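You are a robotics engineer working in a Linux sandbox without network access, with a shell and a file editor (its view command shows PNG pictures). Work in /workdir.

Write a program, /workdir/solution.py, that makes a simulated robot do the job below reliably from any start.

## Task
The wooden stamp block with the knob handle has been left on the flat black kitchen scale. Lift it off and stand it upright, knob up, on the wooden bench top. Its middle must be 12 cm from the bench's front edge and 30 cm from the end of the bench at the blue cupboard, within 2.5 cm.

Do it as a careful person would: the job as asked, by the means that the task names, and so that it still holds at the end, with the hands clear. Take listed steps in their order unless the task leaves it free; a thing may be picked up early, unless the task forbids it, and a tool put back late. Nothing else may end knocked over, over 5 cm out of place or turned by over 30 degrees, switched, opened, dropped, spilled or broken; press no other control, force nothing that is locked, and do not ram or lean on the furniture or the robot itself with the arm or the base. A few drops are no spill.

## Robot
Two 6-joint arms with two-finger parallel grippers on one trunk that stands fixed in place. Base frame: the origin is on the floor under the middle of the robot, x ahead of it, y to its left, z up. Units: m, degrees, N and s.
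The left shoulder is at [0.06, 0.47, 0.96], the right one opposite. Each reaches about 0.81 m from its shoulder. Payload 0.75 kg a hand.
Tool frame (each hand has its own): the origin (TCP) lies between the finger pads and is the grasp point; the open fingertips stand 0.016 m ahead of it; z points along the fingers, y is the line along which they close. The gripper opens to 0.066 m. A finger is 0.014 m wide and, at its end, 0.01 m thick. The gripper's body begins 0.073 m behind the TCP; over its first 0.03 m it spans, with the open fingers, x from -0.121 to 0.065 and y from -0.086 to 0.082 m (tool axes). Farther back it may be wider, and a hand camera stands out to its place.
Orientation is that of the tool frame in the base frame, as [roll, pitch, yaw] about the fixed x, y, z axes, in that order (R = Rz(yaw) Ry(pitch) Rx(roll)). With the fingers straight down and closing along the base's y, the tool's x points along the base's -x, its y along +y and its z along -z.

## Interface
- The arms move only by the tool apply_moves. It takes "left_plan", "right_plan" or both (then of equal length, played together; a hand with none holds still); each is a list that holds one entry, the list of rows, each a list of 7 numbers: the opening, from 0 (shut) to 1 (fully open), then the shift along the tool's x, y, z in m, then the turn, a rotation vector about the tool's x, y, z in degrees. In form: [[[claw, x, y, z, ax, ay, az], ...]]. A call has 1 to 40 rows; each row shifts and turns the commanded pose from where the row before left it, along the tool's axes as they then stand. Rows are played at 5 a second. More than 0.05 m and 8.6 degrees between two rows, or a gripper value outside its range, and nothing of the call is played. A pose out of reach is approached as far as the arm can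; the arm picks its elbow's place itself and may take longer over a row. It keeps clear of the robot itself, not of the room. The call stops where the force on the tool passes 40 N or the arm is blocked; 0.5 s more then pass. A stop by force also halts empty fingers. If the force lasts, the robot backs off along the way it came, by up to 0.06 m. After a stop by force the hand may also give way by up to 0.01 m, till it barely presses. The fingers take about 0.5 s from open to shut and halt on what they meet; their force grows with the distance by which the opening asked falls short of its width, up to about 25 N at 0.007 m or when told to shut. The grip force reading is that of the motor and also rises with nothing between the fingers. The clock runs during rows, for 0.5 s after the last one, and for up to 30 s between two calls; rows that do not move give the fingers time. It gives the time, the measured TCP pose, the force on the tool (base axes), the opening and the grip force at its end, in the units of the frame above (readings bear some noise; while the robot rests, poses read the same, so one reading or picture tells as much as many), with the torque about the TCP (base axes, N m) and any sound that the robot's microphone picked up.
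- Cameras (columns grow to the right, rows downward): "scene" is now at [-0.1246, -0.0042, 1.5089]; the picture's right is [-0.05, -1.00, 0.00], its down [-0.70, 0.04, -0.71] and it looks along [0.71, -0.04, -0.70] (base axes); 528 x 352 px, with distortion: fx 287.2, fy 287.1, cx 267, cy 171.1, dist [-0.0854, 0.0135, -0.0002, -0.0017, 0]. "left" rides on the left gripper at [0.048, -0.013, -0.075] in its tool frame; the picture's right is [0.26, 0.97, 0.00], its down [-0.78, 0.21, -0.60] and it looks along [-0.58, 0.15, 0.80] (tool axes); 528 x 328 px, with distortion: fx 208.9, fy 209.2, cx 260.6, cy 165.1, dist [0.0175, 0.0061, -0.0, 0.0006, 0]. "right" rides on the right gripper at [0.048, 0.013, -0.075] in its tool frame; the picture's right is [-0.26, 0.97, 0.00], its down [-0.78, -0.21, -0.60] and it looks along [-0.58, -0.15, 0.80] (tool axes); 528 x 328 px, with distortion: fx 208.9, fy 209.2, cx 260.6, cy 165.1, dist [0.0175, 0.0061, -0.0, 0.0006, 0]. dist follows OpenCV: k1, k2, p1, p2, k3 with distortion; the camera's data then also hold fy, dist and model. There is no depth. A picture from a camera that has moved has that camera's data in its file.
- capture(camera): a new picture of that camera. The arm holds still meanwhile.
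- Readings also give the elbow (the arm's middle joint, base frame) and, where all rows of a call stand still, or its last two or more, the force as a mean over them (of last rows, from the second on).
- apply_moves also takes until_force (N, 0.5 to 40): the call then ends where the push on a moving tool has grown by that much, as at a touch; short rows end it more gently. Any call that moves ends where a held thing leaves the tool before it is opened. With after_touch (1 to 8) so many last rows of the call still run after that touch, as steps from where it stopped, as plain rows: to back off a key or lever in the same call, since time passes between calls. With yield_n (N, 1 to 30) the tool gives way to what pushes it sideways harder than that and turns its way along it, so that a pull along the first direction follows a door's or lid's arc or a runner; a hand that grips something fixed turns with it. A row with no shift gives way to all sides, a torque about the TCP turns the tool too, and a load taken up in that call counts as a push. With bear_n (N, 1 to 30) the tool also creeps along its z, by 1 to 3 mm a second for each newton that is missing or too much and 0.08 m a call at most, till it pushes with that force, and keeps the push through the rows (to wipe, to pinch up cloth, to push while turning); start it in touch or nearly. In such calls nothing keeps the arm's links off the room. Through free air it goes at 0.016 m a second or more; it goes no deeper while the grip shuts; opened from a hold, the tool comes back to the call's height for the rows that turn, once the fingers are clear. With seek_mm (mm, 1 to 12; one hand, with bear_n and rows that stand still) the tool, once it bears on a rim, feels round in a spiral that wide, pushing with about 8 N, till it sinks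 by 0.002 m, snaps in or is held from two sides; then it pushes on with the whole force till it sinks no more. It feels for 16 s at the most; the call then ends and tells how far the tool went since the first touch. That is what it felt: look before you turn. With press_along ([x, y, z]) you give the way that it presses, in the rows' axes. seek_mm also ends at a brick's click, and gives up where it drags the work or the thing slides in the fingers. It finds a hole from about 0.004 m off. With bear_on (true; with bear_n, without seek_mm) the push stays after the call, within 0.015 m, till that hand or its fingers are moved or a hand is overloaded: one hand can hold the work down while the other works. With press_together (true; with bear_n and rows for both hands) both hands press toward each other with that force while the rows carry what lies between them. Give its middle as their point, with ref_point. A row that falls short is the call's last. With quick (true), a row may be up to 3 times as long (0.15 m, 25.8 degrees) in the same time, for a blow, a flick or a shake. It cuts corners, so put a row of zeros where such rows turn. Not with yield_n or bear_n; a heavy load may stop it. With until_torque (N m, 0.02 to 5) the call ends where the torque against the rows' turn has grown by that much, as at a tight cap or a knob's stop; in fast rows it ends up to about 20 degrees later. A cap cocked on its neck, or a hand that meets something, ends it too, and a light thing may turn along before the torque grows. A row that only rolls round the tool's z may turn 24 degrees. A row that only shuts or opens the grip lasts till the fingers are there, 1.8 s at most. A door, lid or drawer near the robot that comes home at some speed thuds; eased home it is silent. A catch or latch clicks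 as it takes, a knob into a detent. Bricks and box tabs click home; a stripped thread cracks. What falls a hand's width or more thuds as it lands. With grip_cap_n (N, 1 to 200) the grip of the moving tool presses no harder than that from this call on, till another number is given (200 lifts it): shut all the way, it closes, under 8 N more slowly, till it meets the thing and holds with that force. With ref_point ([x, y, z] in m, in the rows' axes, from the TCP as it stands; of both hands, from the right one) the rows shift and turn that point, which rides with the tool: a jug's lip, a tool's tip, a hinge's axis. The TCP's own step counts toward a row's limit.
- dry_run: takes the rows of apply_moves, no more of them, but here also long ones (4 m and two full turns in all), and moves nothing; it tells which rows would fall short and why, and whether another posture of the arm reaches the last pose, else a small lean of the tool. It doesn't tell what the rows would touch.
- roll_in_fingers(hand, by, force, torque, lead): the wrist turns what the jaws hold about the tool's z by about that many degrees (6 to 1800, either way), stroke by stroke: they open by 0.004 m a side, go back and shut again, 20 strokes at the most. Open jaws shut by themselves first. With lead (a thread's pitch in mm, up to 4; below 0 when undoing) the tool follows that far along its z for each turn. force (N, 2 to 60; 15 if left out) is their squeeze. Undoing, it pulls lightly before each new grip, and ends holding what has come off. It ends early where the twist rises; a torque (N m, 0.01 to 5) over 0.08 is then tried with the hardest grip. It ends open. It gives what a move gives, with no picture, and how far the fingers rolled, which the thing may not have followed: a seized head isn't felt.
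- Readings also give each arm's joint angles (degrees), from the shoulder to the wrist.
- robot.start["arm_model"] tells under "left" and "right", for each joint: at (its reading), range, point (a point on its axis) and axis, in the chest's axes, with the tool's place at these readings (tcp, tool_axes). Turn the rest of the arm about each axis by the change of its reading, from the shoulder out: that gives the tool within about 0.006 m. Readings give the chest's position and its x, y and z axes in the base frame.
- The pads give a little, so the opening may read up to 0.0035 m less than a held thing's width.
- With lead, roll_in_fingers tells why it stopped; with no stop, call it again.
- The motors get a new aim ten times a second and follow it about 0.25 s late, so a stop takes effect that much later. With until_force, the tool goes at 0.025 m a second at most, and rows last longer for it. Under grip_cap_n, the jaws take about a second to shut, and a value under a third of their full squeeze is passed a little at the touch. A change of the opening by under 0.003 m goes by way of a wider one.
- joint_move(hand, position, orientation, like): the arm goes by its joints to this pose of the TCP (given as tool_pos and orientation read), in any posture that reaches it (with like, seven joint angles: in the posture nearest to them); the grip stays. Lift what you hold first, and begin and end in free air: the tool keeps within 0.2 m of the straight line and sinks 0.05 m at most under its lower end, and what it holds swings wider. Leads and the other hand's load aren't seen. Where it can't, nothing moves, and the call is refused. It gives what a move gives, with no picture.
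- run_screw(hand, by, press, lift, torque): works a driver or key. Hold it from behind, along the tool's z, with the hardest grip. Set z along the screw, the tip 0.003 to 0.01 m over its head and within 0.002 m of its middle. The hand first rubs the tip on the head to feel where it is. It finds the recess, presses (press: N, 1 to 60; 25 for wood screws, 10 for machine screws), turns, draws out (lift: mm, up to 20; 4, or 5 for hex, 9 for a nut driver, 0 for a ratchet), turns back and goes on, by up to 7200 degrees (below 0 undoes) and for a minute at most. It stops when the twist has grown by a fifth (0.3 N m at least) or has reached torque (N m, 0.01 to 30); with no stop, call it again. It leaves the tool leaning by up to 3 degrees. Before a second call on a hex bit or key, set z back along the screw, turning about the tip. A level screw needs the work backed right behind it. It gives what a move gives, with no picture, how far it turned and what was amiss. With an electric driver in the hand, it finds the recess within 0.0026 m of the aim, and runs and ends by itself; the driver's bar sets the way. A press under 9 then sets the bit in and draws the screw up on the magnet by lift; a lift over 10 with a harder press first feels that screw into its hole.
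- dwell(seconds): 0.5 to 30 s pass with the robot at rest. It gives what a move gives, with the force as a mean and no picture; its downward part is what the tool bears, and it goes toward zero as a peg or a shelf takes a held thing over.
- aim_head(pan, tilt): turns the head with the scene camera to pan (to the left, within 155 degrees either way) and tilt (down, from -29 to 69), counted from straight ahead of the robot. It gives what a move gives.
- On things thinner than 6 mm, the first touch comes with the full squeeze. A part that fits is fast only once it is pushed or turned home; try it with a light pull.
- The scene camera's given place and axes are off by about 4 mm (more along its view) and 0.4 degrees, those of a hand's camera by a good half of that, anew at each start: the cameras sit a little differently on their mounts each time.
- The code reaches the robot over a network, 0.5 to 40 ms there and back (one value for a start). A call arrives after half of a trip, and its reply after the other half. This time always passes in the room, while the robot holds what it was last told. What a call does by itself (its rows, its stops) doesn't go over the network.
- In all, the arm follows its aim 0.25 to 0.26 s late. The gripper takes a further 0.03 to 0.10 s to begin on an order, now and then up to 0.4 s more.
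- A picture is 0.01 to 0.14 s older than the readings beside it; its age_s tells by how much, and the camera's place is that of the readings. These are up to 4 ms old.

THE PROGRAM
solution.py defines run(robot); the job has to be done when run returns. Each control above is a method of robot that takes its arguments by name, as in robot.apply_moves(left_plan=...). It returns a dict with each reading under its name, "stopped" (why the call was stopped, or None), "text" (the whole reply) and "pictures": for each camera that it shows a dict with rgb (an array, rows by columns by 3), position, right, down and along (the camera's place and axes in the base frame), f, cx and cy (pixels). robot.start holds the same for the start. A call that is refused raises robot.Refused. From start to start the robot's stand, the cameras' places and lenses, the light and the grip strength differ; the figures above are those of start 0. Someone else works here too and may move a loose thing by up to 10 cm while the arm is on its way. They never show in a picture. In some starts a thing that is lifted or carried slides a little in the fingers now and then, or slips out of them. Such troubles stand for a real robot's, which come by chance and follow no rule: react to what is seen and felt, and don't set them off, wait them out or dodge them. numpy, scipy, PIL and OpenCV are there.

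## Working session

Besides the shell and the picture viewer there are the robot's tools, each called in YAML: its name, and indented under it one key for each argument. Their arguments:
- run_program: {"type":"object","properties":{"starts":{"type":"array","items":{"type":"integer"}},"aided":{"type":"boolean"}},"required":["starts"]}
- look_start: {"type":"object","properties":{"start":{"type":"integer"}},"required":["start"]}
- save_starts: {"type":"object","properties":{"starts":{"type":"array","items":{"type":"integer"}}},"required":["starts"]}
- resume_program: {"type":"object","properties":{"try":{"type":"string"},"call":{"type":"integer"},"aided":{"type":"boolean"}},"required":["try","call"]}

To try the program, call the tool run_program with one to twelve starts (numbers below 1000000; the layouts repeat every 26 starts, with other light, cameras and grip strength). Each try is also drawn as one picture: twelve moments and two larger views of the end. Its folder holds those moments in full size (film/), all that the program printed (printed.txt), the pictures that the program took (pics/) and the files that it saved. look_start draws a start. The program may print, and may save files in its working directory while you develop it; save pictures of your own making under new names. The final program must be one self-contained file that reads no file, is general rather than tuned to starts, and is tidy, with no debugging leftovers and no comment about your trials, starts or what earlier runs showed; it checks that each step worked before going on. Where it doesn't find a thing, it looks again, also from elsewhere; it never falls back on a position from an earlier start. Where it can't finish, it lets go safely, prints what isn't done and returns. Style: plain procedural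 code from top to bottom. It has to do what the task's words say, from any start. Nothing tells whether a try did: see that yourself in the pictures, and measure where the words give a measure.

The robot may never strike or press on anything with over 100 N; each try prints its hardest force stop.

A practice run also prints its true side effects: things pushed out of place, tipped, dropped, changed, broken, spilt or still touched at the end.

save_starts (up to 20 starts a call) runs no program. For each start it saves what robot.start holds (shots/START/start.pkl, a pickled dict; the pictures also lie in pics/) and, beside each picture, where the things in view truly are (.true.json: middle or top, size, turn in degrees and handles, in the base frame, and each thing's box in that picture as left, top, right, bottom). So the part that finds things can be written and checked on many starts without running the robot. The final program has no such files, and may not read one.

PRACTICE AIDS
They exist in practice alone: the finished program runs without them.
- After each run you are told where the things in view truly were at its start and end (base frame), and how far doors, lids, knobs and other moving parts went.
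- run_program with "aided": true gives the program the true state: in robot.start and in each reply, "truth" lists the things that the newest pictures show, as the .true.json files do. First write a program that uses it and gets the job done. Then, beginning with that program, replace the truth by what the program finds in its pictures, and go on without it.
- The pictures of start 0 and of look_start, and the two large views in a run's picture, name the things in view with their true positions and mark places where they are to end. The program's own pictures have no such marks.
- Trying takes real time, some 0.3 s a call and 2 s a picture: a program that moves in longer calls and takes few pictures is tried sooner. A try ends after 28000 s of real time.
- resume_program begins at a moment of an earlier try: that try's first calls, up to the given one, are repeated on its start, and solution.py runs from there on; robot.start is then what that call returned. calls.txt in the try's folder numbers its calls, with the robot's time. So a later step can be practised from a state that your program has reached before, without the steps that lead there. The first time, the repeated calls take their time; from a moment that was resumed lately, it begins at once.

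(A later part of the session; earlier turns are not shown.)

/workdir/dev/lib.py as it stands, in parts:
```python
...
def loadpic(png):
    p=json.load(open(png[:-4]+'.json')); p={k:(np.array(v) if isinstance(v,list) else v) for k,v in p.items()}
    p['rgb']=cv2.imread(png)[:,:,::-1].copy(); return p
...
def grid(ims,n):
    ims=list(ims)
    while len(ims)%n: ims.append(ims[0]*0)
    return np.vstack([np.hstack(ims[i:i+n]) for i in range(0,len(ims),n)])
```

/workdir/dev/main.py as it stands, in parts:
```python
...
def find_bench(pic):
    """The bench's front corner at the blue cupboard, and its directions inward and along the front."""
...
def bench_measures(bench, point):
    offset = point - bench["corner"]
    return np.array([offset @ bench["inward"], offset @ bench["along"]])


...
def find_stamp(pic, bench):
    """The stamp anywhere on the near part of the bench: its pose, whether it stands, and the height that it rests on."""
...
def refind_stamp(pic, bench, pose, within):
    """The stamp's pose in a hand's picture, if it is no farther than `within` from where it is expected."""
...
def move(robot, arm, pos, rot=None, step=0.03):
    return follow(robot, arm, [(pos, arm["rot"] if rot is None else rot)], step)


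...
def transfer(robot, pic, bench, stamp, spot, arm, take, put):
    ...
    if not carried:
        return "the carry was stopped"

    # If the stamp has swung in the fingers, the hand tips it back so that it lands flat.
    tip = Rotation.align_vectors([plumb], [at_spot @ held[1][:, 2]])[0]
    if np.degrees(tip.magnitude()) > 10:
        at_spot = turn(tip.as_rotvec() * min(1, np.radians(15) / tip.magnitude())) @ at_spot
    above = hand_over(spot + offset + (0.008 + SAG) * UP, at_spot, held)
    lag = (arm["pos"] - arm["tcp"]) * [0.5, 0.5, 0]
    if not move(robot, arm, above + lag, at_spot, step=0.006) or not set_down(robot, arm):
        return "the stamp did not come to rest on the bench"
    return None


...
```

```bash
cd /workdir && awk 'length>120{print FILENAME": "FNR": "length}' dev/main.py; sed -n 1,45p dev/main.py; sed -n 168,362p dev/main.py; python - <<'E'
import ast,re
src=open('dev/main.py').read(); t=ast.parse(src)
names=[n.name for n in t.body if isinstance(n,ast.FunctionDef)]+[x.id for n in t.body if isinstance(n,ast.Assign) for x in n.targets]+[a.asname or a.name for n in t.body if isinstance(n,(ast.Import,ast.ImportFrom)) for a in n.names]
print('used once:',[n for n in names if len(re.findall(r'\b'+n+r'\b',src))<2])
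E
```

```text
dev/main.py: 295: 121
"""Take the wooden stamp off the kitchen scale and stand it at a measured spot on the bench."""
import cv2
import numpy as np
from scipy.ndimage import binary_dilation, binary_fill_holes
from scipy.optimize import least_squares
from scipy.spatial.transform import Rotation

# The job (m).
FROM_FRONT = 0.12
FROM_END = 0.30
AIMED_WITHIN = 0.012
ALLOWED_WITHIN = 0.025
ATTEMPTS = 10
RIGHTING_PLACE = (0.09, 0.32)  # for a fallen stamp: from the front and from the end, in easy reach of both arms

# Sizes of the furniture and the things (m).
BENCH_HEIGHT = 0.90
SLAB_THICKNESS = 0.04
SCALE_HEIGHT = 0.018
KNOB_HEIGHT = 0.061
KNOB_WIDTH = 0.030
LABEL_WIDTH = 0.011  # the white label on the block's side, which can cut the stamp's colour in two
BLOCK = (0.0595, 0.0274, 0.0064, 0.0171)  # length, width, lower and upper face of the wood
NECK = ((0.0171, 0.0086), (0.0372, 0.0066))  # (height, radius)
KNOB = ((0.0372, 0.0066), (0.0589, 0.0151), (0.0678, 0.0144), (0.0725, 0.0109), (0.078, 0.0))

# The robot (m, degrees).
WRIST_TO_TCP = 0.20
WRIST_REACH = 0.572
WRIST_TWIST = 75
CLEARANCE = 0.035  # under the carried stamp
SAG = 0.010  # by which the soft arm may stay below its command
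REST = {"left": (0.27, 0.44, 1.12), "right": (0.22, -0.40, 1.12)}
HEAD_VIEWS = ((0, 48), (-15, 44), (15, 44), (0, 58), (-30, 50), (30, 50))
HAND_VIEWS = {"left": ((0.36, 0.25, 1.12), (0.36, 0.12, 1.12)), "right": ((0.34, -0.10, 1.12),)}

UP = np.array([0.0, 0.0, 1.0])
NOT_THERE = "the hand did not find the stamp where it had been seen"


# ---------------------------------------------------------------- geometry

def turn(vector):
    return Rotation.from_rotvec(vector).as_matrix()



def colour_maps(pic, bench):
    """Pixel maps, all taken against the bench's colour.

    "wooden" tells how like the stamp's wood a pixel is (0 to 1), "whole" the same for its wood or its red sole,
    which shows when it lies. "dark" marks what may be the scale, "white" what may be the stamp's label.
    """
    rgb = cv2.GaussianBlur(pic["rgb"].astype(np.float32), (0, 0), 0.7)
    wood = sample(pic, rgb, bench_point(bench, *np.mgrid[0:0.32:0.006, 0.02:0.8:0.006]))
    wood = wood[wood[:, 0] > wood[:, 2]]
    if len(wood) < 30:
        nothing = np.zeros(rgb.shape[:2])
        return {"wooden": nothing, "whole": nothing, "dark": nothing == 0, "white": nothing > 0}
    wood = wood[wood[:, 1] > 0.8 * np.percentile(wood[:, 1], 85)]
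    red, green, blue = np.moveaxis(rgb / np.median(wood, axis=0), 2, 0)
    warmer = red - blue - np.interp(red + blue, (0.65, 1.25, 2.5), (0.02, 0.136, 0.246))  # less is asked in shade
    hue = (green - blue) / np.maximum(red - blue, 1e-3)  # 0 is red, 1 is yellow
    wooden = np.clip(0.5 + warmer / (0.06 * (red + blue + 0.3)), 0, 1) * (hue > 0.18) * (hue < 0.85)
    whole = np.maximum(wooden, np.clip(10 * (red - green) / (red + green + 0.1) - 0.4, 0, 1))
    white = binary_dilation((red > 0.6) & (blue > 1.08 * red)) & (whole < 0.5)
    return {"wooden": wooden, "whole": whole, "dark": red < 0.55, "white": white}


def dark_share(pic, maps, points):
    """The share of these points, apart from those behind the stamp, that look dark like the scale."""
    likeness, dark = sample(pic, maps["whole"], points), sample(pic, maps["dark"], points)
    return dark[likeness < 0.5].sum() / max(1, (likeness < 0.5).sum())


# ---------------------------------------------------------------- the stamp
# A stamp pose is (knob, axes): the middle of the knob, and axes with z from the block to the knob.

def stamp_parts():
    """Corner points of the block, the neck and the knob, about the middle of the knob."""
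    length, width, lower, upper = BLOCK
    block = np.array([[x * length / 2, y * width / 2, z] for x in (-1, 1) for y in (-1, 1) for z in (lower, upper)])
    turned = [np.vstack([disc(height * UP, [radius])[::2] for height, radius in part]) for part in (NECK, KNOB)]
    return [part - KNOB_HEIGHT * UP for part in [block] + turned]


PARTS = stamp_parts()
SOLE = PARTS[0][::2] - BLOCK[2] * UP
CORNERS = np.vstack(PARTS + [SOLE])


def stands(axes):
    return axes[2, 2] > 0.7


def knob_height(axes):
    """How high the middle of the knob is over the lowest point of a stamp with these axes."""
    return -(CORNERS @ axes[2]).min()


def outline_distance(pic, flat, pose):
    """Distance in pixels of undistorted picture points from the stamp's outline, negative inside."""
    view = camera_axes(pic)
    distance = np.full(len(flat), np.inf)
    for part in PARTS:
        local = (part @ pose[1].T + pose[0] - pic["position"]) @ view.T
        seen = local[:, :2] / np.maximum(local[:, 2:], 0.01)
        hull = seen[cv2.convexHull(seen.astype(np.float32), returnPoints=False)[:, 0]]
        edges = np.roll(hull, -1, axis=0) - hull
        normals = edges[:, ::-1] * [1, -1] / (np.linalg.norm(edges, axis=1, keepdims=True) + 1e-12)
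        distance = np.minimum(distance, (flat @ normals.T - (normals * hull).sum(1)).max(1))
    return distance * pic["f"]


def patches(likeness, gap):
    """The stamp-coloured patches of a picture, each as an array of pixels; pieces `gap` pixels apart count as one."""
    solid = binary_fill_holes(cv2.morphologyEx((likeness > 0.5).astype(np.uint8), cv2.MORPH_CLOSE, np.ones((3, 3))))
    _, labels = cv2.connectedComponents(cv2.dilate(solid.astype(np.uint8), np.ones((int(gap) + 1,) * 2)))
    labels *= solid
    return [np.argwhere(labels == i)[:, ::-1] for i in np.flatnonzero(np.bincount(labels.ravel()) >= 40) if i]


def fit_stamp(pic, likeness, unclear, patch, pose, freedom):
    """Fit the stamp's outline to a patch, beginning at `pose`; returns the overlap (0 to 1) and the pose.

    `freedom` tells how far the pose is expected to be off, along (m) and about (degrees) the base axes.
    Pixels marked in `unclear` count neither for nor against the fit.
    """
    size = np.sqrt(len(patch))
    low = np.maximum(patch.min(0) - int(0.6 * size), 0)
    high = np.minimum(patch.max(0) + int(0.6 * size), np.array(likeness.shape[::-1]) - 1)
    stride = max(1, int(size / 28))
    v, u = np.mgrid[low[1]:high[1] + 1:stride, low[0]:high[0] + 1:stride].reshape(2, -1)
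    v, u = v[~unclear[v, u]], u[~unclear[v, u]]
    own = np.zeros(likeness.shape, np.uint8)
    own[patch[:, 1], patch[:, 0]] = 1
    kernel = np.ones((5, 5), np.uint8)
    target = np.maximum(likeness * cv2.dilate(own, kernel), cv2.erode(own, kernel)).astype(np.float32)
    flat = undistorted(pic, np.c_[u, v])
    scale = np.r_[freedom[:3], np.radians(freedom[3:])]
    free = np.flatnonzero(scale)

    def moved(values):
        change = np.zeros(6)
        change[free] = values * scale[free]
        return pose[0] + change[:3], turn(change[3:]) @ pose[1]

    def misfit(values, points, wanted, softness):
        drawn = np.clip(0.5 - outline_distance(pic, points, moved(values)) / softness, 0, 1)
        return np.r_[drawn - wanted, 0.7 * values]

    values = np.zeros(len(free))
    for softness in (0.5 * size, max(0.15 * size, 2.5), 2.0 + stride):
        wanted = cv2.GaussianBlur(target, (0, 0), softness / 3.5)[v, u]
        distance = outline_distance(pic, flat, moved(values))
        used = np.flatnonzero((np.abs(distance) < 1.2 * softness) | ((distance < 0) != (wanted > 0.5)))
        used = used[::1 + len(used) // 900]
        values = least_squares(misfit, values, args=(flat[used], wanted[used], softness),
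                               ftol=1e-3, max_nfev=12).x
    drawn, seen = outline_distance(pic, flat, moved(values)) < 0, target[v, u] > 0.5
    return (drawn & seen).sum() / max(1, (drawn | seen).sum()), moved(values)


def resting_ways():
    """The ways in which the stamp can rest, as (axes, bonus). The bonus settles outlines that look alike."""
    upright = [(turn(np.radians(yaw) * UP), 0.03) for yaw in range(0, 180, 45)]
    on_long_side, on_short_side = turn(np.radians([89, 0, 0])), turn(np.radians([0, 109, 0]))
    return upright + [(turn(np.radians(yaw) * UP) @ fallen, bonus) for yaw in range(0, 360, 45)
                      for fallen, bonus in ((on_long_side, 0.0), (on_short_side, -0.1))]


def find_stamp(pic, bench):
    """The stamp anywhere on the near part of the bench: its pose, whether it stands, and the height that it rests on."""
    maps = colour_maps(pic, bench)
    best_score, best = 0.55, None
    for patch in patches(maps["whole"], LABEL_WIDTH * pic["f"] / (pic["position"][2] - BENCH_HEIGHT)):
        middle = on_level(pic, patch.mean(0), BENCH_HEIGHT + 0.03)[0]
        area = len(patch) * (np.linalg.norm(middle - pic["position"]) / pic["f"]) ** 2
        from_front, from_end = bench_measures(bench, middle)
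        wooden = maps["wooden"][patch[:, 1], patch[:, 0]].mean()
        if not (0.001 < area < 0.005 and wooden > 0.12 and -0.02 < from_front < 0.36 and 0 < from_end < 0.95):
            continue
        around = disc(on_level(pic, patch.mean(0), BENCH_HEIGHT + 0.04)[0] - 0.022 * UP, [0.03, 0.04])
        support = BENCH_HEIGHT + SCALE_HEIGHT * (dark_share(pic, maps, around) > 0.45)
        for axes, bonus in resting_ways():
            to_middle = -0.028 * axes[:, 2]
            knob = on_level(pic, patch.mean(0), support + knob_height(axes) + to_middle[2])[0] - to_middle
            likeness = maps["wooden" if stands(axes) else "whole"]
            score, pose = fit_stamp(pic, likeness, maps["white"], patch, (knob, axes), [0.02, 0.02, 0, 0, 0, 45])
            if score + bonus > best_score:
                best_score, best = score + bonus, {"pose": pose, "stands": stands(axes), "support": support}
    return best


def refind_stamp(pic, bench, pose, within):
    """The stamp's pose in a hand's picture, if it is no farther than `within` from where it is expected."""
    maps = colour_maps(pic, bench)
    likeness, label = maps["wooden" if stands(pose[1]) else "whole"], maps["white"]
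    grid = np.mgrid[0:likeness.shape[1]:3, 0:likeness.shape[0]:3].reshape(2, -1).T
    flat = undistorted(pic, grid)
    expected = flat[outline_distance(pic, flat, pose) < 0]
    if len(expected) < 10:
        return None
    view = camera_axes(pic)
    depth = (pose[0] - pic["position"]) @ view[2]
    best_score, best = 0.65, None
    for patch in patches(likeness, 2 if stands(pose[1]) else LABEL_WIDTH * pic["f"] / depth):
        shift = depth * (undistorted(pic, patch).mean(0) - expected.mean(0)) @ view[:2]
        if 0.4 < len(patch) / (9 * len(expected)) < 2.5 and np.linalg.norm(shift) < within + 0.01:
            score, found = fit_stamp(pic, likeness, label, patch, (pose[0] + shift, pose[1]), [0.02] * 3 + [8, 8, 20])
            if score > best_score and np.linalg.norm(found[0] - pose[0]) < within:
                best_score, best = score, found
    return best


def find_held_stamp(pic, bench, pose):
    """The pose of the stamp between the fingers, which shade the sides of its knob."""
    maps = colour_maps(pic, bench)
    likeness, dark = maps["wooden"], maps["dark"]
    neck = to_pixels(pic, pose[0] - 0.02 * pose[1][:, 2])[0]
    found = [patch for patch in patches(likeness, 2)
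             if len(patch) > 1500 and np.linalg.norm(patch - neck, axis=1).min() < 25]
    if not found:
        return None
    radius = 0.025 * pic["f"] / np.linalg.norm(pose[0] - pic["position"])
    v, u = np.indices(dark.shape)
    knob = to_pixels(pic, pose[0])[0]
    blue = pic["rgb"][..., 2] > 1.3 * pic["rgb"][..., 0]
    shaded = dark & ~blue & (likeness < 0.5) & (np.hypot(u - knob[0], v - knob[1]) < radius)
    score, pose = fit_stamp(pic, likeness, shaded | maps["white"], max(found, key=len), pose, [0.005] * 3 + [10] * 3)
    return pose if score > 0.75 else None


def picture(robot, camera):
    return robot.capture(camera=camera)["pictures"][camera]


# ---------------------------------------------------------------- the arms
# An arm is a dict: its commanded pose and opening (pos, rot, claw) and its readings (tcp, axes, width).

used once: ['run']
```

```bash
cd /workdir && python - <<'E'
s=open('dev/main.py').read()
a='''"""The stamp anywhere on the near part of the bench: its pose, whether it stands, and the height that it rests on."""'''
assert a in s
s=s.replace(a,'''"""The stamp anywhere on the near part of the bench: its pose, whether it stands, and the height it rests on."""''')
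a='''    whole = np.maximum(wooden, np.clip(10 * (red - green) / (red + green + 0.1) - 0.4, 0, 1))
'''
assert a in s
s=s.replace(a,'''    rubber = np.clip(10 * (red - green) / (red + green + 0.1) - 0.4, 0, 1)
    whole = np.maximum(wooden, rubber)
''')
open('dev/main.py','w').write(s)
E
cp dev/main.py solution.py; awk 'length>120' solution.py; grep -n "truth\|open(" solution.py; md5sum solution.py
```

```text
399444dee339b3f85bbdc62b04b88f3c  solution.py
```

run_program:
  starts: [100,101,102,103,104,105,106,107,108,109,110,111]

```text
start 100: the program ran to its end; ended at 32 s after 29 calls; force stops 0; side effects: none; picture: runs/019_start100/film.png
truly, at the start (base frame, m): rubber stamp middle [0.462, 0.2, 0.957], turned 0.0 degrees; kitchen scale tare button middle [0.358, 0.145, 0.919], slid to -0.0 (shut 0.0, open 0.002); kitchen scale middle [0.444, 0.2, 0.909], turned -90.0 degrees; lot card middle [0.384, 0.43, 0.901], turned -90.0 degrees; large sizing ring middle [0.66, 0.136, 0.949], turned 0.0 degrees; right packing bench drawer middle [0.492, 0.071, 0.778], slid to 0.0 (shut 0.0, open 0.415); small onion middle [0.657, -0.094, 0.938], turned 0.0 degrees; onion middle [0.666, -0.024, 0.941], turned 0.0 degrees; marker pen middle [0.674, 0.3, 0.909], turned -82.0 degrees; onion middle [0.664, -0.191, 0.939], turned 0.0 degrees
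truly, at the end (base frame, m): rubber stamp middle [0.42, -0.055, 0.939], turned -21.0 degrees; packing bench top top [0.619, 0.4, 0.9], turned -90.0 degrees; lot card middle [0.384, 0.43, 0.901], turned -90.0 degrees; lot card middle [0.394, 0.58, 0.901], turned -86.0 degrees; kitchen scale middle [0.444, 0.2, 0.909], turned -90.0 degrees; kitchen scale tare button middle [0.358, 0.145, 0.919], slid to -0.0 (shut 0.0, open 0.002); ink pad middle [0.584, 0.54, 0.908], turned 0.0 degrees
truly, parts that move: kitchen scale tare button slides from 0 (shut) to 2 (open) mm: -0 at the start, -0 to -0 on the way, -0 at the end; right packing bench drawer slides from 0 (shut) to 415 (open) mm: 0 at the start, 0 to 0 on the way, 0 at the end
Done: the stamp stands 12.1 cm from the front edge and 29.4 cm from the end at the cupboard.

start 101: the program ran to its end; ended at 33 s after 30 calls; force stops 0; side effects: none; picture: runs/019_start101/film.png
truly, at the start (base frame, m): rubber stamp middle [0.462, 0.2, 0.957], turned 0.0 degrees; packing bench top top [0.619, 0.4, 0.9], turned -90.0 degrees; kitchen scale tare button middle [0.358, 0.145, 0.919], slid to -0.0 (shut 0.0, open 0.002); kitchen scale middle [0.444, 0.2, 0.909], turned -90.0 degrees; lot card middle [0.384, 0.43, 0.901], turned -90.0 degrees; right packing bench drawer middle [0.492, 0.071, 0.778], slid to 0.0 (shut 0.0, open 0.415); large sizing ring middle [0.66, 0.136, 0.949], turned 0.0 degrees; small onion middle [0.657, -0.094, 0.938], turned 0.0 degrees; onion middle [0.666, -0.024, 0.941], turned 0.0 degrees; onion middle [0.664, -0.191, 0.939], turned 0.0 degrees; lot card middle [0.394, 0.58, 0.901], turned -86.0 degrees; marker pen middle [0.674, 0.3, 0.909], turned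 -82.0 degrees
truly, at the end (base frame, m): rubber stamp middle [0.411, -0.058, 0.939], turned -23.0 degrees; packing bench top top [0.619, 0.4, 0.9], turned -90.0 degrees; lot card middle [0.384, 0.43, 0.901], turned -90.0 degrees; lot card middle [0.394, 0.58, 0.901], turned -86.0 degrees; kitchen scale middle [0.444, 0.2, 0.909], turned -90.0 degrees; ink pad middle [0.584, 0.54, 0.908], turned 0.0 degrees
truly, parts that move: kitchen scale tare button slides from 0 (shut) to 2 (open) mm: -0 at the start, -0 to -0 on the way, -0 at the end; right packing bench drawer slides from 0 (shut) to 415 (open) mm: 0 at the start, 0 to 0 on the way, 0 at the end
Done: the stamp stands 11.5 cm from the front edge and 29.3 cm from the end at the cupboard.

start 102: the program ran to its end; ended at 32 s after 29 calls; force stops 0; side effects: none; picture: runs/019_start102/film.png
truly, at the start (base frame, m): rubber stamp middle [0.462, 0.2, 0.957], turned 0.0 degrees; packing bench top top [0.619, 0.4, 0.9], turned -90.0 degrees; kitchen scale tare button middle [0.358, 0.145, 0.919], slid to -0.0 (shut 0.0, open 0.002); kitchen scale middle [0.444, 0.2, 0.909], turned -90.0 degrees; lot card middle [0.384, 0.43, 0.901], turned -90.0 degrees; large sizing ring middle [0.66, 0.136, 0.949], turned 0.0 degrees; right packing bench drawer middle [0.492, 0.071, 0.778], slid to 0.0 (shut 0.0, open 0.415); small onion middle [0.657, -0.094, 0.938], turned 0.0 degrees; onion middle [0.666, -0.024, 0.941], turned 0.0 degrees; onion middle [0.664, -0.191, 0.939], turned 0.0 degrees; marker pen middle [0.674, 0.3, 0.909], turned -82.0 degrees
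truly, at the end (base frame, m): rubber stamp middle [0.424, -0.048, 0.939], turned -22.0 degrees; packing bench top top [0.619, 0.4, 0.9], turned -90.0 degrees; lot card middle [0.384, 0.43, 0.901], turned -90.0 degrees; lot card middle [0.394, 0.58, 0.901], turned -86.0 degrees; kitchen scale middle [0.444, 0.2, 0.909], turned -90.0 degrees; ink pad middle [0.584, 0.54, 0.908], turned 0.0 degrees
truly, parts that move: kitchen scale tare button slides from 0 (shut) to 2 (open) mm: -0 at the start, -0 to -0 on the way, -0 at the end; right packing bench drawer slides from 0 (shut) to 415 (open) mm: 0 at the start, 0 to 0 on the way, 0 at the end
Done: the stamp stands 12.4 cm from the front edge and 29.9 cm from the end at the cupboard.

start 103: the program ran to its end; ended at 55 s after 52 calls; force stops 0; side effects: none; picture: runs/019_start103/film.png
truly, at the start (base frame, m): rubber stamp middle [0.462, 0.2, 0.957], turned 0.0 degrees; packing bench top top [0.619, 0.4, 0.9], turned -90.0 degrees; kitchen scale middle [0.444, 0.2, 0.909], turned -90.0 degrees; kitchen scale tare button middle [0.358, 0.145, 0.919], slid to -0.0 (shut 0.0, open 0.002); lot card middle [0.384, 0.43, 0.901], turned -90.0 degrees; large sizing ring middle [0.66, 0.136, 0.949], turned 0.0 degrees; marker pen middle [0.674, 0.3, 0.909], turned -82.0 degrees; lot card middle [0.394, 0.58, 0.901], turned -86.0 degrees; ink pad middle [0.584, 0.54, 0.908], turned 0.0 degrees; right packing bench drawer middle [0.492, 0.071, 0.778], slid to 0.0 (shut 0.0, open 0.415); small onion middle [0.657, -0.094, 0.938], turned 0.0 degrees; onion middle [0.666, -0.024, 0.941], turned 0.0 degrees; onion middle [0.664, -0.191, 0.939], turned 0.0 degrees; pen middle [0.754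, 0.46, 0.905], turned -78.0 degrees; lid middle [0.824, 0.23, 0.996], turned -90.0 degrees
truly, at the end (base frame, m): rubber stamp middle [0.416, -0.056, 0.939], turned -15.0 degrees; packing bench top top [0.619, 0.4, 0.9], turned -90.0 degrees; lot card middle [0.384, 0.43, 0.901], turned -90.0 degrees; lot card middle [0.394, 0.58, 0.901], turned -86.0 degrees; kitchen scale middle [0.444, 0.2, 0.909], turned -90.0 degrees; kitchen scale tare button middle [0.358, 0.145, 0.919], slid to -0.0 (shut 0.0, open 0.002); ink pad middle [0.584, 0.54, 0.908], turned 0.0 degrees
truly, parts that move: kitchen scale tare button slides from 0 (shut) to 2 (open) mm: -0 at the start, -0 to -0 on the way, -0 at the end; right packing bench drawer slides from 0 (shut) to 415 (open) mm: 0 at the start, 0 to 0 on the way, 0 at the end
Done: the stamp stands 12.0 cm from the front edge and 29.6 cm from the end at the cupboard.

start 104: the program ran to its end; ended at 34 s after 29 calls; force stops 0; side effects: none; picture: runs/019_start104/film.png
truly, at the start (base frame, m): rubber stamp middle [0.462, 0.15, 0.957], turned 0.0 degrees; packing bench top top [0.619, 0.35, 0.9], turned -90.0 degrees; kitchen scale tare button middle [0.358, 0.095, 0.919], slid to -0.0 (shut 0.0, open 0.002); lot card middle [0.394, 0.53, 0.901], turned -86.0 degrees; microfibre cloth middle [0.485, 0.919, 0.903]; left packing bench drawer middle [0.492, 0.679, 0.778], slid to 0.0 (shut 0.0, open 0.415); kitchen scale middle [0.444, 0.15, 0.909], turned -90.0 degrees; scrubbing brush middle [0.674, 0.683, 0.942], turned -90.0 degrees; right packing bench drawer middle [0.492, 0.021, 0.778], slid to 0.0 (shut 0.0, open 0.415); lot card middle [0.384, 0.38, 0.901], turned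 -90.0 degrees; ink pad middle [0.584, 0.49, 0.908], turned 0.0 degrees; small onion middle [0.657, -0.144, 0.938], turned 0.0 degrees; onion middle [0.666, -0.074, 0.941], turned 0.0 degrees; onion middle [0.664, -0.241, 0.939], turned 0.0 degrees; large sizing ring middle [0.66, 0.086, 0.949], turned 0.0 degrees; hand brush middle [0.709, 0.95, 0.939], turned -90.0 degrees
truly, at the end (base frame, m): rubber stamp middle [0.42, -0.101, 0.939], turned -20.0 degrees; packing bench top top [0.619, 0.35, 0.9], turned -90.0 degrees; lot card middle [0.384, 0.38, 0.901], turned -90.0 degrees; lot card middle [0.394, 0.53, 0.901], turned -86.0 degrees; ink pad middle [0.584, 0.49, 0.908], turned 0.0 degrees; kitchen scale middle [0.444, 0.15, 0.909], turned -90.0 degrees
truly, parts that move: kitchen scale tare button slides from 0 (shut) to 2 (open) mm: -0 at the start, -0 to -0 on the way, -0 at the end; left packing bench drawer slides from 0 (shut) to 415 (open) mm: 0 at the start, 0 to 0 on the way, 0 at the end; right packing bench drawer slides from 0 (shut) to 415 (open) mm: 0 at the start, 0 to 0 on the way, 0 at the end
Done: the stamp stands 12.1 cm from the front edge and 29.6 cm from the end at the cupboard.

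start 105: the program ran to its end; ended at 34 s after 29 calls; force stops 0; side effects: none; picture: runs/019_start105/film.png
truly, at the start (base frame, m): rubber stamp middle [0.512, 0.2, 0.957], turned 0.0 degrees; packing bench top top [0.669, 0.4, 0.9], turned -90.0 degrees; kitchen scale tare button middle [0.408, 0.145, 0.919], slid to -0.0 (shut 0.0, open 0.002); kitchen scale middle [0.494, 0.2, 0.909], turned -90.0 degrees; lot card middle [0.434, 0.43, 0.901], turned -90.0 degrees; large sizing ring middle [0.71, 0.136, 0.949], turned 0.0 degrees; right packing bench drawer middle [0.542, 0.071, 0.778], slid to 0.0 (shut 0.0, open 0.415); lot card middle [0.444, 0.58, 0.901], turned -86.0 degrees; marker pen middle [0.724, 0.3, 0.909], turned -82.0 degrees; ink pad middle [0.634, 0.54, 0.908], turned 0.0 degrees; small onion middle [0.707, -0.094, 0.938], turned 0.0 degrees
truly, at the end (base frame, m): rubber stamp middle [0.466, -0.06, 0.939], turned -22.0 degrees; packing bench top top [0.669, 0.4, 0.9], turned -90.0 degrees; lot card middle [0.434, 0.43, 0.901], turned -90.0 degrees; lot card middle [0.444, 0.58, 0.901], turned -86.0 degrees; kitchen scale tare button middle [0.408, 0.145, 0.919], slid to -0.0 (shut 0.0, open 0.002); kitchen scale middle [0.494, 0.2, 0.909], turned -90.0 degrees; ink pad middle [0.634, 0.54, 0.908], turned 0.0 degrees
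truly, parts that move: kitchen scale tare button slides from 0 (shut) to 2 (open) mm: -0 at the start, -0 to -0 on the way, -0 at the end; right packing bench drawer slides from 0 (shut) to 415 (open) mm: 0 at the start, 0 to 0 on the way, 0 at the end
Done: the stamp stands 11.9 cm from the front edge and 29.3 cm from the end at the cupboard.

start 106: the program ran to its end; ended at 32 s after 29 calls; force stops 0; side effects: none; picture: runs/019_start106/film.png
truly, at the start (base frame, m): rubber stamp middle [0.462, 0.2, 0.957], turned 0.0 degrees; packing bench top top [0.619, 0.4, 0.9], turned -90.0 degrees; kitchen scale tare button middle [0.358, 0.145, 0.919], slid to -0.0 (shut 0.0, open 0.002); kitchen scale middle [0.444, 0.2, 0.909], turned -90.0 degrees; lot card middle [0.384, 0.43, 0.901], turned -90.0 degrees; large sizing ring middle [0.66, 0.136, 0.949], turned 0.0 degrees; marker pen middle [0.674, 0.3, 0.909], turned -82.0 degrees; right packing bench drawer middle [0.492, 0.071, 0.778], slid to 0.0 (shut 0.0, open 0.415); lot card middle [0.394, 0.58, 0.901], turned -86.0 degrees; ink pad middle [0.584, 0.54, 0.908], turned 0.0 degrees; small onion middle [0.657, -0.094, 0.938], turned 0.0 degrees; onion middle [0.666, -0.024, 0.941], turned 0.0 degrees; onion middle [0.664, -0.191, 0.939], turned 0.0 degrees
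truly, at the end (base frame, m): rubber stamp middle [0.42, -0.052, 0.939], turned -21.0 degrees; packing bench top top [0.619, 0.4, 0.9], turned -90.0 degrees; lot card middle [0.384, 0.43, 0.901], turned -90.0 degrees; lot card middle [0.394, 0.58, 0.901], turned -86.0 degrees; kitchen scale middle [0.444, 0.2, 0.909], turned -90.0 degrees; kitchen scale tare button middle [0.358, 0.145, 0.919], slid to -0.0 (shut 0.0, open 0.002); ink pad middle [0.584, 0.54, 0.908], turned 0.0 degrees
truly, parts that move: kitchen scale tare button slides from 0 (shut) to 2 (open) mm: -0 at the start, -0 to -0 on the way, -0 at the end; right packing bench drawer slides from 0 (shut) to 415 (open) mm: 0 at the start, 0 to 0 on the way, 0 at the end
Done: the stamp stands 12.1 cm from the front edge and 29.8 cm from the end at the cupboard.

start 107: the program ran to its end; ended at 33 s after 29 calls; force stops 0; side effects: none; picture: runs/019_start107/film.png
truly, at the start (base frame, m): rubber stamp middle [0.462, 0.15, 0.957], turned 0.0 degrees; packing bench top top [0.619, 0.35, 0.9], turned -90.0 degrees; lot card middle [0.394, 0.53, 0.901], turned -86.0 degrees; microfibre cloth middle [0.485, 0.919, 0.903]; kitchen scale tare button middle [0.358, 0.095, 0.919], slid to -0.0 (shut 0.0, open 0.002); left packing bench drawer middle [0.492, 0.679, 0.778], slid to 0.0 (shut 0.0, open 0.415); kitchen scale middle [0.444, 0.15, 0.909], turned -90.0 degrees; scrubbing brush middle [0.674, 0.683, 0.942], turned -90.0 degrees; lot card middle [0.384, 0.38, 0.901], turned -90.0 degrees; ink pad middle [0.584, 0.49, 0.908], turned 0.0 degrees; right packing bench drawer middle [0.492, 0.021, 0.778], slid to 0.0 (shut 0.0, open 0.415); small onion middle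 [0.657, -0.144, 0.938], turned 0.0 degrees; onion middle [0.666, -0.074, 0.941], turned 0.0 degrees; hand brush middle [0.709, 0.95, 0.939], turned -90.0 degrees
truly, at the end (base frame, m): rubber stamp middle [0.42, -0.108, 0.939], turned -20.0 degrees; packing bench top top [0.619, 0.35, 0.9], turned -90.0 degrees; lot card middle [0.384, 0.38, 0.901], turned -90.0 degrees; lot card middle [0.394, 0.53, 0.901], turned -86.0 degrees; ink pad middle [0.584, 0.49, 0.908], turned 0.0 degrees; kitchen scale middle [0.444, 0.15, 0.909], turned -90.0 degrees
truly, parts that move: kitchen scale tare button slides from 0 (shut) to 2 (open) mm: -0 at the start, -0 to -0 on the way, -0 at the end; left packing bench drawer slides from 0 (shut) to 415 (open) mm: 0 at the start, 0 to 0 on the way, 0 at the end; right packing bench drawer slides from 0 (shut) to 415 (open) mm: 0 at the start, 0 to 0 on the way, 0 at the end
Done: the stamp stands 12.2 cm from the front edge and 29.4 cm from the end at the cupboard.

start 108: the program ran to its end; ended at 34 s after 29 calls; force stops 0; side effects: none; picture: runs/019_start108/film.png
truly, at the start (base frame, m): rubber stamp middle [0.512, 0.2, 0.957], turned 0.0 degrees; packing bench top top [0.669, 0.4, 0.9], turned -90.0 degrees; kitchen scale tare button middle [0.408, 0.145, 0.919], slid to -0.0 (shut 0.0, open 0.002); kitchen scale middle [0.494, 0.2, 0.909], turned -90.0 degrees; lot card middle [0.434, 0.43, 0.901], turned -90.0 degrees; large sizing ring middle [0.71, 0.136, 0.949], turned 0.0 degrees; right packing bench drawer middle [0.542, 0.071, 0.778], slid to 0.0 (shut 0.0, open 0.415); lot card middle [0.444, 0.58, 0.901], turned -86.0 degrees; marker pen middle [0.724, 0.3, 0.909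], turned -82.0 degrees; ink pad middle [0.634, 0.54, 0.908], turned 0.0 degrees; small onion middle [0.707, -0.094, 0.938], turned 0.0 degrees
truly, at the end (base frame, m): rubber stamp middle [0.468, -0.058, 0.939], turned -21.0 degrees; packing bench top top [0.669, 0.4, 0.9], turned -90.0 degrees; lot card middle [0.434, 0.43, 0.901], turned -90.0 degrees; lot card middle [0.444, 0.58, 0.901], turned -86.0 degrees; kitchen scale tare button middle [0.408, 0.145, 0.919], slid to -0.0 (shut 0.0, open 0.002); kitchen scale middle [0.494, 0.2, 0.909], turned -90.0 degrees; ink pad middle [0.634, 0.54, 0.908], turned 0.0 degrees
truly, parts that move: kitchen scale tare button slides from 0 (shut) to 2 (open) mm: -0 at the start, -0 to -0 on the way, -0 at the end; right packing bench drawer slides from 0 (shut) to 415 (open) mm: 0 at the start, 0 to 0 on the way, 0 at the end
Done: the stamp stands 12.1 cm from the front edge and 29.6 cm from the end at the cupboard.

start 109: the program ran to its end; ended at 58 s after 53 calls; force stops 0; side effects: none; picture: runs/019_start109/film.png
truly, at the start (base frame, m): rubber stamp middle [0.462, 0.2, 0.957], turned 0.0 degrees; kitchen scale tare button middle [0.358, 0.145, 0.919], slid to -0.0 (shut 0.0, open 0.002); kitchen scale middle [0.444, 0.2, 0.909], turned -90.0 degrees; lot card middle [0.384, 0.43, 0.901], turned -90.0 degrees; right packing bench drawer middle [0.492, 0.071, 0.778], slid to 0.0 (shut 0.0, open 0.415); large sizing ring middle [0.66, 0.136, 0.949], turned 0.0 degrees; small onion middle [0.657, -0.094, 0.938], turned 0.0 degrees; onion middle [0.666, -0.024, 0.941], turned 0.0 degrees; marker pen middle [0.674, 0.3, 0.909], turned -82.0 degrees; onion middle [0.664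, -0.191, 0.939], turned 0.0 degrees
truly, at the end (base frame, m): rubber stamp middle [0.416, -0.058, 0.939], turned -21.0 degrees; packing bench top top [0.619, 0.4, 0.9], turned -90.0 degrees; lot card middle [0.384, 0.43, 0.901], turned -90.0 degrees; lot card middle [0.394, 0.58, 0.901], turned -86.0 degrees; kitchen scale middle [0.444, 0.2, 0.909], turned -90.0 degrees; kitchen scale tare button middle [0.358, 0.145, 0.919], slid to -0.0 (shut 0.0, open 0.002); ink pad middle [0.584, 0.54, 0.908], turned 0.0 degrees
truly, parts that move: kitchen scale tare button slides from 0 (shut) to 2 (open) mm: -0 at the start, -0 to -0 on the way, -0 at the end; right packing bench drawer slides from 0 (shut) to 415 (open) mm: 0 at the start, 0 to 0 on the way, 0 at the end
Done: the stamp stands 12.0 cm from the front edge and 29.7 cm from the end at the cupboard.

start 110: the program ran to its end; ended at 33 s after 28 calls; force stops 0; side effects: none; picture: runs/019_start110/film.png
truly, at the start (base frame, m): rubber stamp middle [0.462, 0.15, 0.957], turned 0.0 degrees; packing bench top top [0.619, 0.35, 0.9], turned -90.0 degrees; kitchen scale tare button middle [0.358, 0.095, 0.919], slid to -0.0 (shut 0.0, open 0.002); lot card middle [0.394, 0.53, 0.901], turned -86.0 degrees; microfibre cloth middle [0.485, 0.919, 0.903]; kitchen scale middle [0.444, 0.15, 0.909], turned -90.0 degrees; left packing bench drawer middle [0.492, 0.679, 0.778], slid to 0.0 (shut 0.0, open 0.415); right packing bench drawer middle [0.492, 0.021, 0.778], slid to 0.0 (shut 0.0, open 0.415); scrubbing brush middle [0.674, 0.683, 0.942], turned -90.0 degrees; small onion middle [0.657, -0.144, 0.938], turned 0.0 degrees; onion middle [0.666, -0.074, 0.941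], turned 0.0 degrees; lot card middle [0.384, 0.38, 0.901], turned -90.0 degrees; large sizing ring middle [0.66, 0.086, 0.949], turned 0.0 degrees; ink pad middle [0.584, 0.49, 0.908], turned 0.0 degrees; onion middle [0.664, -0.241, 0.939], turned 0.0 degrees
truly, at the end (base frame, m): rubber stamp middle [0.414, -0.102, 0.939], turned -18.0 degrees; packing bench top top [0.619, 0.35, 0.9], turned -90.0 degrees; lot card middle [0.384, 0.38, 0.901], turned -90.0 degrees; lot card middle [0.394, 0.53, 0.901], turned -86.0 degrees; ink pad middle [0.584, 0.49, 0.908], turned 0.0 degrees; kitchen scale middle [0.444, 0.15, 0.909], turned -90.0 degrees; kitchen scale tare button middle [0.358, 0.095, 0.919], slid to -0.0 (shut 0.0, open 0.002)
truly, parts that move: kitchen scale tare button slides from 0 (shut) to 2 (open) mm: -0 at the start, -0 to -0 on the way, -0 at the end; left packing bench drawer slides from 0 (shut) to 415 (open) mm: 0 at the start, 0 to 0 on the way, 0 at the end; right packing bench drawer slides from 0 (shut) to 415 (open) mm: 0 at the start, 0 to 0 on the way, 0 at the end
Done: the stamp stands 11.6 cm from the front edge and 29.6 cm from the end at the cupboard.

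start 111: the program ran to its end; ended at 33 s after 29 calls; force stops 0; side effects: none; picture: runs/019_start111/film.png
truly, at the start (base frame, m): rubber stamp middle [0.512, 0.2, 0.957], turned 0.0 degrees; packing bench top top [0.669, 0.4, 0.9], turned -90.0 degrees; kitchen scale tare button middle [0.408, 0.145, 0.919], slid to -0.0 (shut 0.0, open 0.002); kitchen scale middle [0.494, 0.2, 0.909], turned -90.0 degrees; lot card middle [0.434, 0.43, 0.901], turned -90.0 degrees; large sizing ring middle [0.71, 0.136, 0.949], turned 0.0 degrees; right packing bench drawer middle [0.542, 0.071, 0.778], slid to 0.0 (shut 0.0, open 0.415); lot card middle [0.444, 0.58, 0.901], turned -86.0 degrees; marker pen middle [0.724, 0.3, 0.909], turned -82.0 degrees; ink pad middle [0.634, 0.54, 0.908], turned 0.0 degrees
truly, at the end (base frame, m): rubber stamp middle [0.471, -0.055, 0.939], turned -22.0 degrees; packing bench top top [0.669, 0.4, 0.9], turned -90.0 degrees; lot card middle [0.434, 0.43, 0.901], turned -90.0 degrees; lot card middle [0.444, 0.58, 0.901], turned -86.0 degrees; kitchen scale tare button middle [0.408, 0.145, 0.919], slid to -0.0 (shut 0.0, open 0.002); kitchen scale middle [0.494, 0.2, 0.909], turned -90.0 degrees; ink pad middle [0.634, 0.54, 0.908], turned 0.0 degrees
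truly, parts that move: kitchen scale tare button slides from 0 (shut) to 2 (open) mm: -0 at the start, -0 to -0 on the way, -0 at the end; right packing bench drawer slides from 0 (shut) to 415 (open) mm: 0 at the start, 0 to 0 on the way, 0 at the end
Done: the stamp stands 12.3 cm from the front edge and 29.7 cm from the end at the cupboard.
```

```bash
cd /workdir && head -c 1500 runs/019_start103/calls.txt; cat > dev/t18.py <<'E'
import sys,glob; sys.path.insert(0,'/workdir/dev')
from lib import *; import main as m
for d in sys.argv[1:]:
    ims=[]; print(d); pose=None
    for f in sorted(glob.glob(d+'/pics/*.png'))[3:]:
        p=loadpic(f)
        if 'scene' in f:
            b=m.find_bench(p); s=m.find_stamp(p,b); pose=s['pose']; print(' ',f[-13:],m.bench_measures(b,pose[0]),pose[0],s['stands'])
        else:
            r=m.refind_stamp(p,b,pose,.04); print(' ',f[-13:],None if r is None else r[0]); pose=r or pose
            ims.append(cv2.resize(p['rgb'][...,::-1],None,fx=.5,fy=.5))
    cv2.imwrite('pics/hand_%s.png'%d.split('start')[-1],grid(ims[:12],6))
E
python dev/t18.py runs/019_start103 runs/019_start109; python -c "
import cv2,numpy as np
cv2.imwrite('/workdir/pics/two.png',np.vstack([cv2.imread('/workdir/pics/hand_%d.png'%s) for s in (103,109)]))"
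```

```text
1 1.8 s joint_move
2 3.1 s joint_move
3 4.2 s aim_head
4 4.2 s capture
5 8.6 s apply_moves
6 8.6 s capture
7 10.6 s apply_moves
8 10.6 s capture
9 11.9 s apply_moves
10 11.9 s capture
11 13.0 s apply_moves
12 13.0 s capture
13 14.2 s apply_moves
14 15.7 s apply_moves
15 15.7 s capture
16 19.5 s apply_moves
17 19.5 s capture
18 20.6 s apply_moves
19 21.3 s apply_moves
20 22.0 s apply_moves
21 22.7 s apply_moves
22 23.4 s apply_moves
23 24.1 s apply_moves
24 24.8 s apply_moves
25 25.8 s apply_moves
26 28.5 s apply_moves
27 30.1 s joint_move
28 31.1 s aim_head
29 31.1 s capture
30 36.2 s apply_moves
31 36.2 s capture
32 38.1 s apply_moves
33 38.1 s capture
34 39.4 s apply_moves
35 39.4 s capture
36 40.5 s apply_moves
37 40.5 s capture
38 41.8 s apply_moves
39 43.3 s apply_moves
40 43.4 s capture
41 44.4 s apply_moves
42 44.4 s capture
43 45.7 s apply_moves
44 46.4 s apply_moves
45 47.1 s apply_moves
46 47.9 s apply_moves
47 48.6 s apply_moves
48 49.5 s apply_moves
49 52.3 s apply_moves
50 53.9 s joint_move
51 54.9 s aim_head
52 54.9 s capture
runs/019_start103
  004_scene.png [0.1711 0.5583] [0.4752 0.2118 0.979 ] True
  /006_left.png [0.4647 0.2004 0.9769]
  /009_left.png [0.4611 0.2007 0.9774]
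  /011_left.png [0.46   0.1999 0.9777]
  /013_left.png [0.4596 0.1997 0.9772]
  /017_left.png [0.4659 0.1965 1.0025]
  /019_left.png None
  033_scene.png [0.1133 0.2825] [ 0.4175 -0.0639  0.961 ] True
  /036_left.png [ 0.4095 -0.0659  0.9604]
  /038_left.png [ 0.4072 -0.0674  0.96  ]
  /040_left.png [ 0.407  -0.0678  0.9593]
  /042_left.png [ 0.407  -0.0687  0.9582]
  /046_left.png [ 0.4093 -0.071   0.9889]
  /048_left.png [ 0.4153 -0.0542  0.9601]
  060_scene.png [0.1201 0.2963] [ 0.4243 -0.0502  0.961 ] True
runs/019_start109
  004_scene.png [0.1692 0.5604] [0.4729 0.2027 0.979 ] True
  /006_left.png [0.4616 0.2087 0.968 ]
  /009_left.png [0.4641 0.2108 0.9699]
  /011_left.png [0.4657 0.2104 0.9709]
  /013_left.png [0.4666 0.2097 0.9719]
  /017_left.png [0.4756 0.2097 0.9974]
  /019_left.png None
  035_scene.png [0.1162 0.2886] [ 0.4202 -0.0692  0.961 ] True
  /038_left.png [ 0.414  -0.0502  0.9527]
  /040_left.png [ 0.4162 -0.0513  0.9537]
  /042_left.png [ 0.4175 -0.0535  0.9549]
  /044_left.png [ 0.4185 -0.0546  0.9545]
  /048_left.png [ 0.4236 -0.0574  0.9882]
  /050_left.png [ 0.4239 -0.0457  0.9573]
  062_scene.png [0.1203 0.2969] [ 0.4244 -0.0608  0.961 ] True
```

View /workdir/pics/two.png

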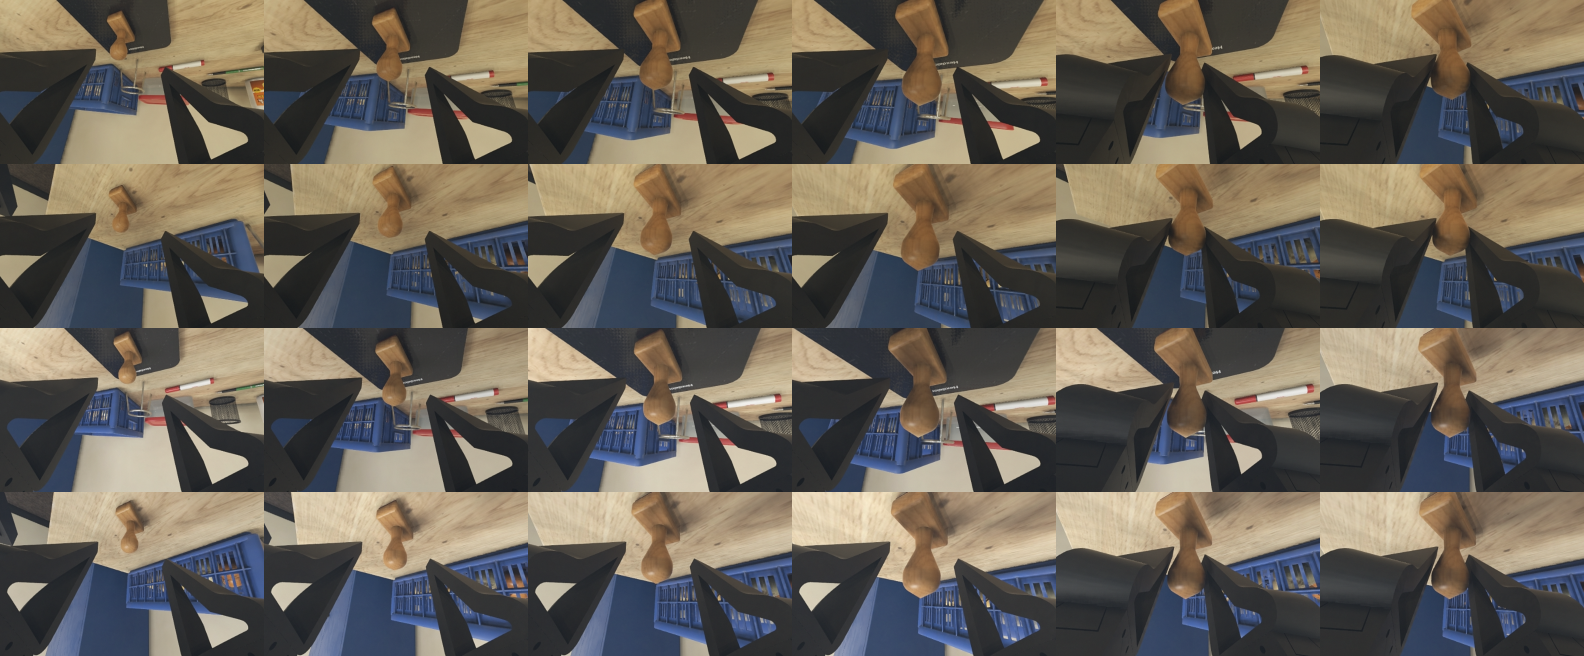

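```bash
cd /workdir && cat > dev/t19.py <<'E'
import sys,glob; sys.path.insert(0,'/workdir/dev')
from lib import *; import main as m
from multiprocessing import Pool
def one(d):
    f=sorted(glob.glob(d+'/pics/*_scene.png'))[2]; p=loadpic(f); b=m.find_bench(p); s=m.find_stamp(p,b)
    return (m.bench_measures(b,s['pose'][0])-[.12,.3])*1000
if __name__=='__main__':
    for pat in sys.argv[1:]:
        with Pool(2) as P: R=np.array(P.map(one,sorted(glob.glob(pat))))
        R=R[np.abs(R).max(1)<50]; print(pat,len(R),'mean',R.mean(0).round(1),'sd',R.std(0).round(1),'along',R[:,1].round())
E
python dev/t19.py 'runs/007*' 'runs/008*' 'runs/012*' 'runs/019*'; sed -n '/find_held/,$p' runs/012_start4/log.txt | cut -c1-170 | sed -n 2,14p
```

```text
runs/007* 12 mean [ 1.8 -3.3] sd [3.1 3.2] along [-8. -8. -0.  1. -3.  2. -6. -7. -1. -2. -5. -2.]
runs/008* 10 mean [ 1.  -3.6] sd [4.  4.1] along [-6.  6. -4. -1. -7. -7. -6. -9. -3.  1.]
runs/012* 3 mean [ 0.5 -4.3] sd [4.1 1.9] along [-2. -4. -6.]
runs/019* 12 mean [-0.6 -5.9] sd [3.4 4.4] along [ -6.  -7.  -1. -17.  -4.  -7.  -2.  -6.  -4. -11.  -4.  -3.]
16 apply l 19.1 [0.4775, -0.0468, 0.9755] [-179.9, 38.6, 128.7] F [-19.1, 22.0, -6.3] w 0.0296    TRUE [0.472, -0.04, 0.987] yaw -22.0 tilt 7
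17 capture left  TRUE [0.472, -0.04, 0.987] yaw -22.0 tilt 7
    find_held_stamp [ 0.4745 -0.0434  0.9848] axis [5. 6.] yaw -22
18 apply l 20.4 [0.4791, -0.0505, 0.9651] [-179.9, 39.1, 128.6] F [4.4, -5.5, 6.2] w 0.0296    TRUE [0.474, -0.043, 0.976] yaw -22.0 tilt 7
19 apply l 21.2 [0.4789, -0.0506, 0.9601] [-179.9, 39.1, 128.6] F [3.7, -5.4, 7.4] w 0.0296    TRUE [0.473, -0.043, 0.971] yaw -22.0 tilt 7
20 apply l 21.9 [0.4789, -0.0509, 0.9544] [-179.9, 38.9, 128.6] F [-0.9, -0.6, 4.0] w 0.0296    TRUE [0.473, -0.043, 0.966] yaw -22.0 tilt 7
21 apply l 22.6 [0.4797, -0.0517, 0.9524] [-179.9, 39.1, 128.6] F [4.8, -5.8, 6.9] w 0.0296    TRUE [0.474, -0.044, 0.964] yaw -22.0 tilt 7
22 apply l 23.4 [0.4804, -0.0527, 0.9513] [-180.0, 39.6, 128.4] F [8.5, -11.5, 10.2] w 0.0296    TRUE [0.475, -0.045, 0.963] yaw -22.0 tilt 7
23 apply l 24.1 [0.4812, -0.0534, 0.9514] [179.9, 40.1, 128.3] F [9.8, -12.2, 14.7] w 0.0296    TRUE [0.475, -0.046, 0.962] yaw -22.0 tilt 7
24 apply l 24.8 [0.481, -0.0533, 0.9509] [179.8, 40.0, 128.1] F [-4.1, 4.9, 3.9] w 0.0296    TRUE [0.475, -0.046, 0.962] yaw -22.0 tilt 7
25 apply l 26.2 [0.4808, -0.0533, 0.951] [179.9, 40.0, 128.2] F [3.8, -5.2, 1.6] w 0.0656    TRUE [0.472, -0.053, 0.961] yaw -22.0 tilt 0
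26 apply l 28.9 [0.4207, 0.0695, 1.069] [-180.0, 38.0, 128.3] F [12.2, -14.6, 4.6] w 0.0656    TRUE [0.472, -0.053, 0.961] yaw -22.0 tilt 0
27 joint l 30.7 [0.2751, 0.4382, 1.117] [180.0, -0.6, 179.8] F [11.4, -2.9, 7.0] w 0.0656    TRUE [0.472, -0.053, 0.961] yaw -22.0 tilt 0
```

```bash
cd /workdir && cp dev/main.py dev/main_v5.py && python - <<'E'
s=open('dev/main.py').read()
a='''    lag = (arm["pos"] - arm["tcp"]) * [0.5, 0.5, 0]
    if not move(robot, arm, above + lag, at_spot, step=0.006)'''
assert a in s
s=s.replace(a,'''    if not move(robot, arm, above, at_spot, step=0.006)''')
open('dev/main.py','w').write(s)
E
cp dev/main.py solution.py; md5sum solution.py
```

```text
cb1d7b64866163183232edf73a4be4d6  solution.py
```

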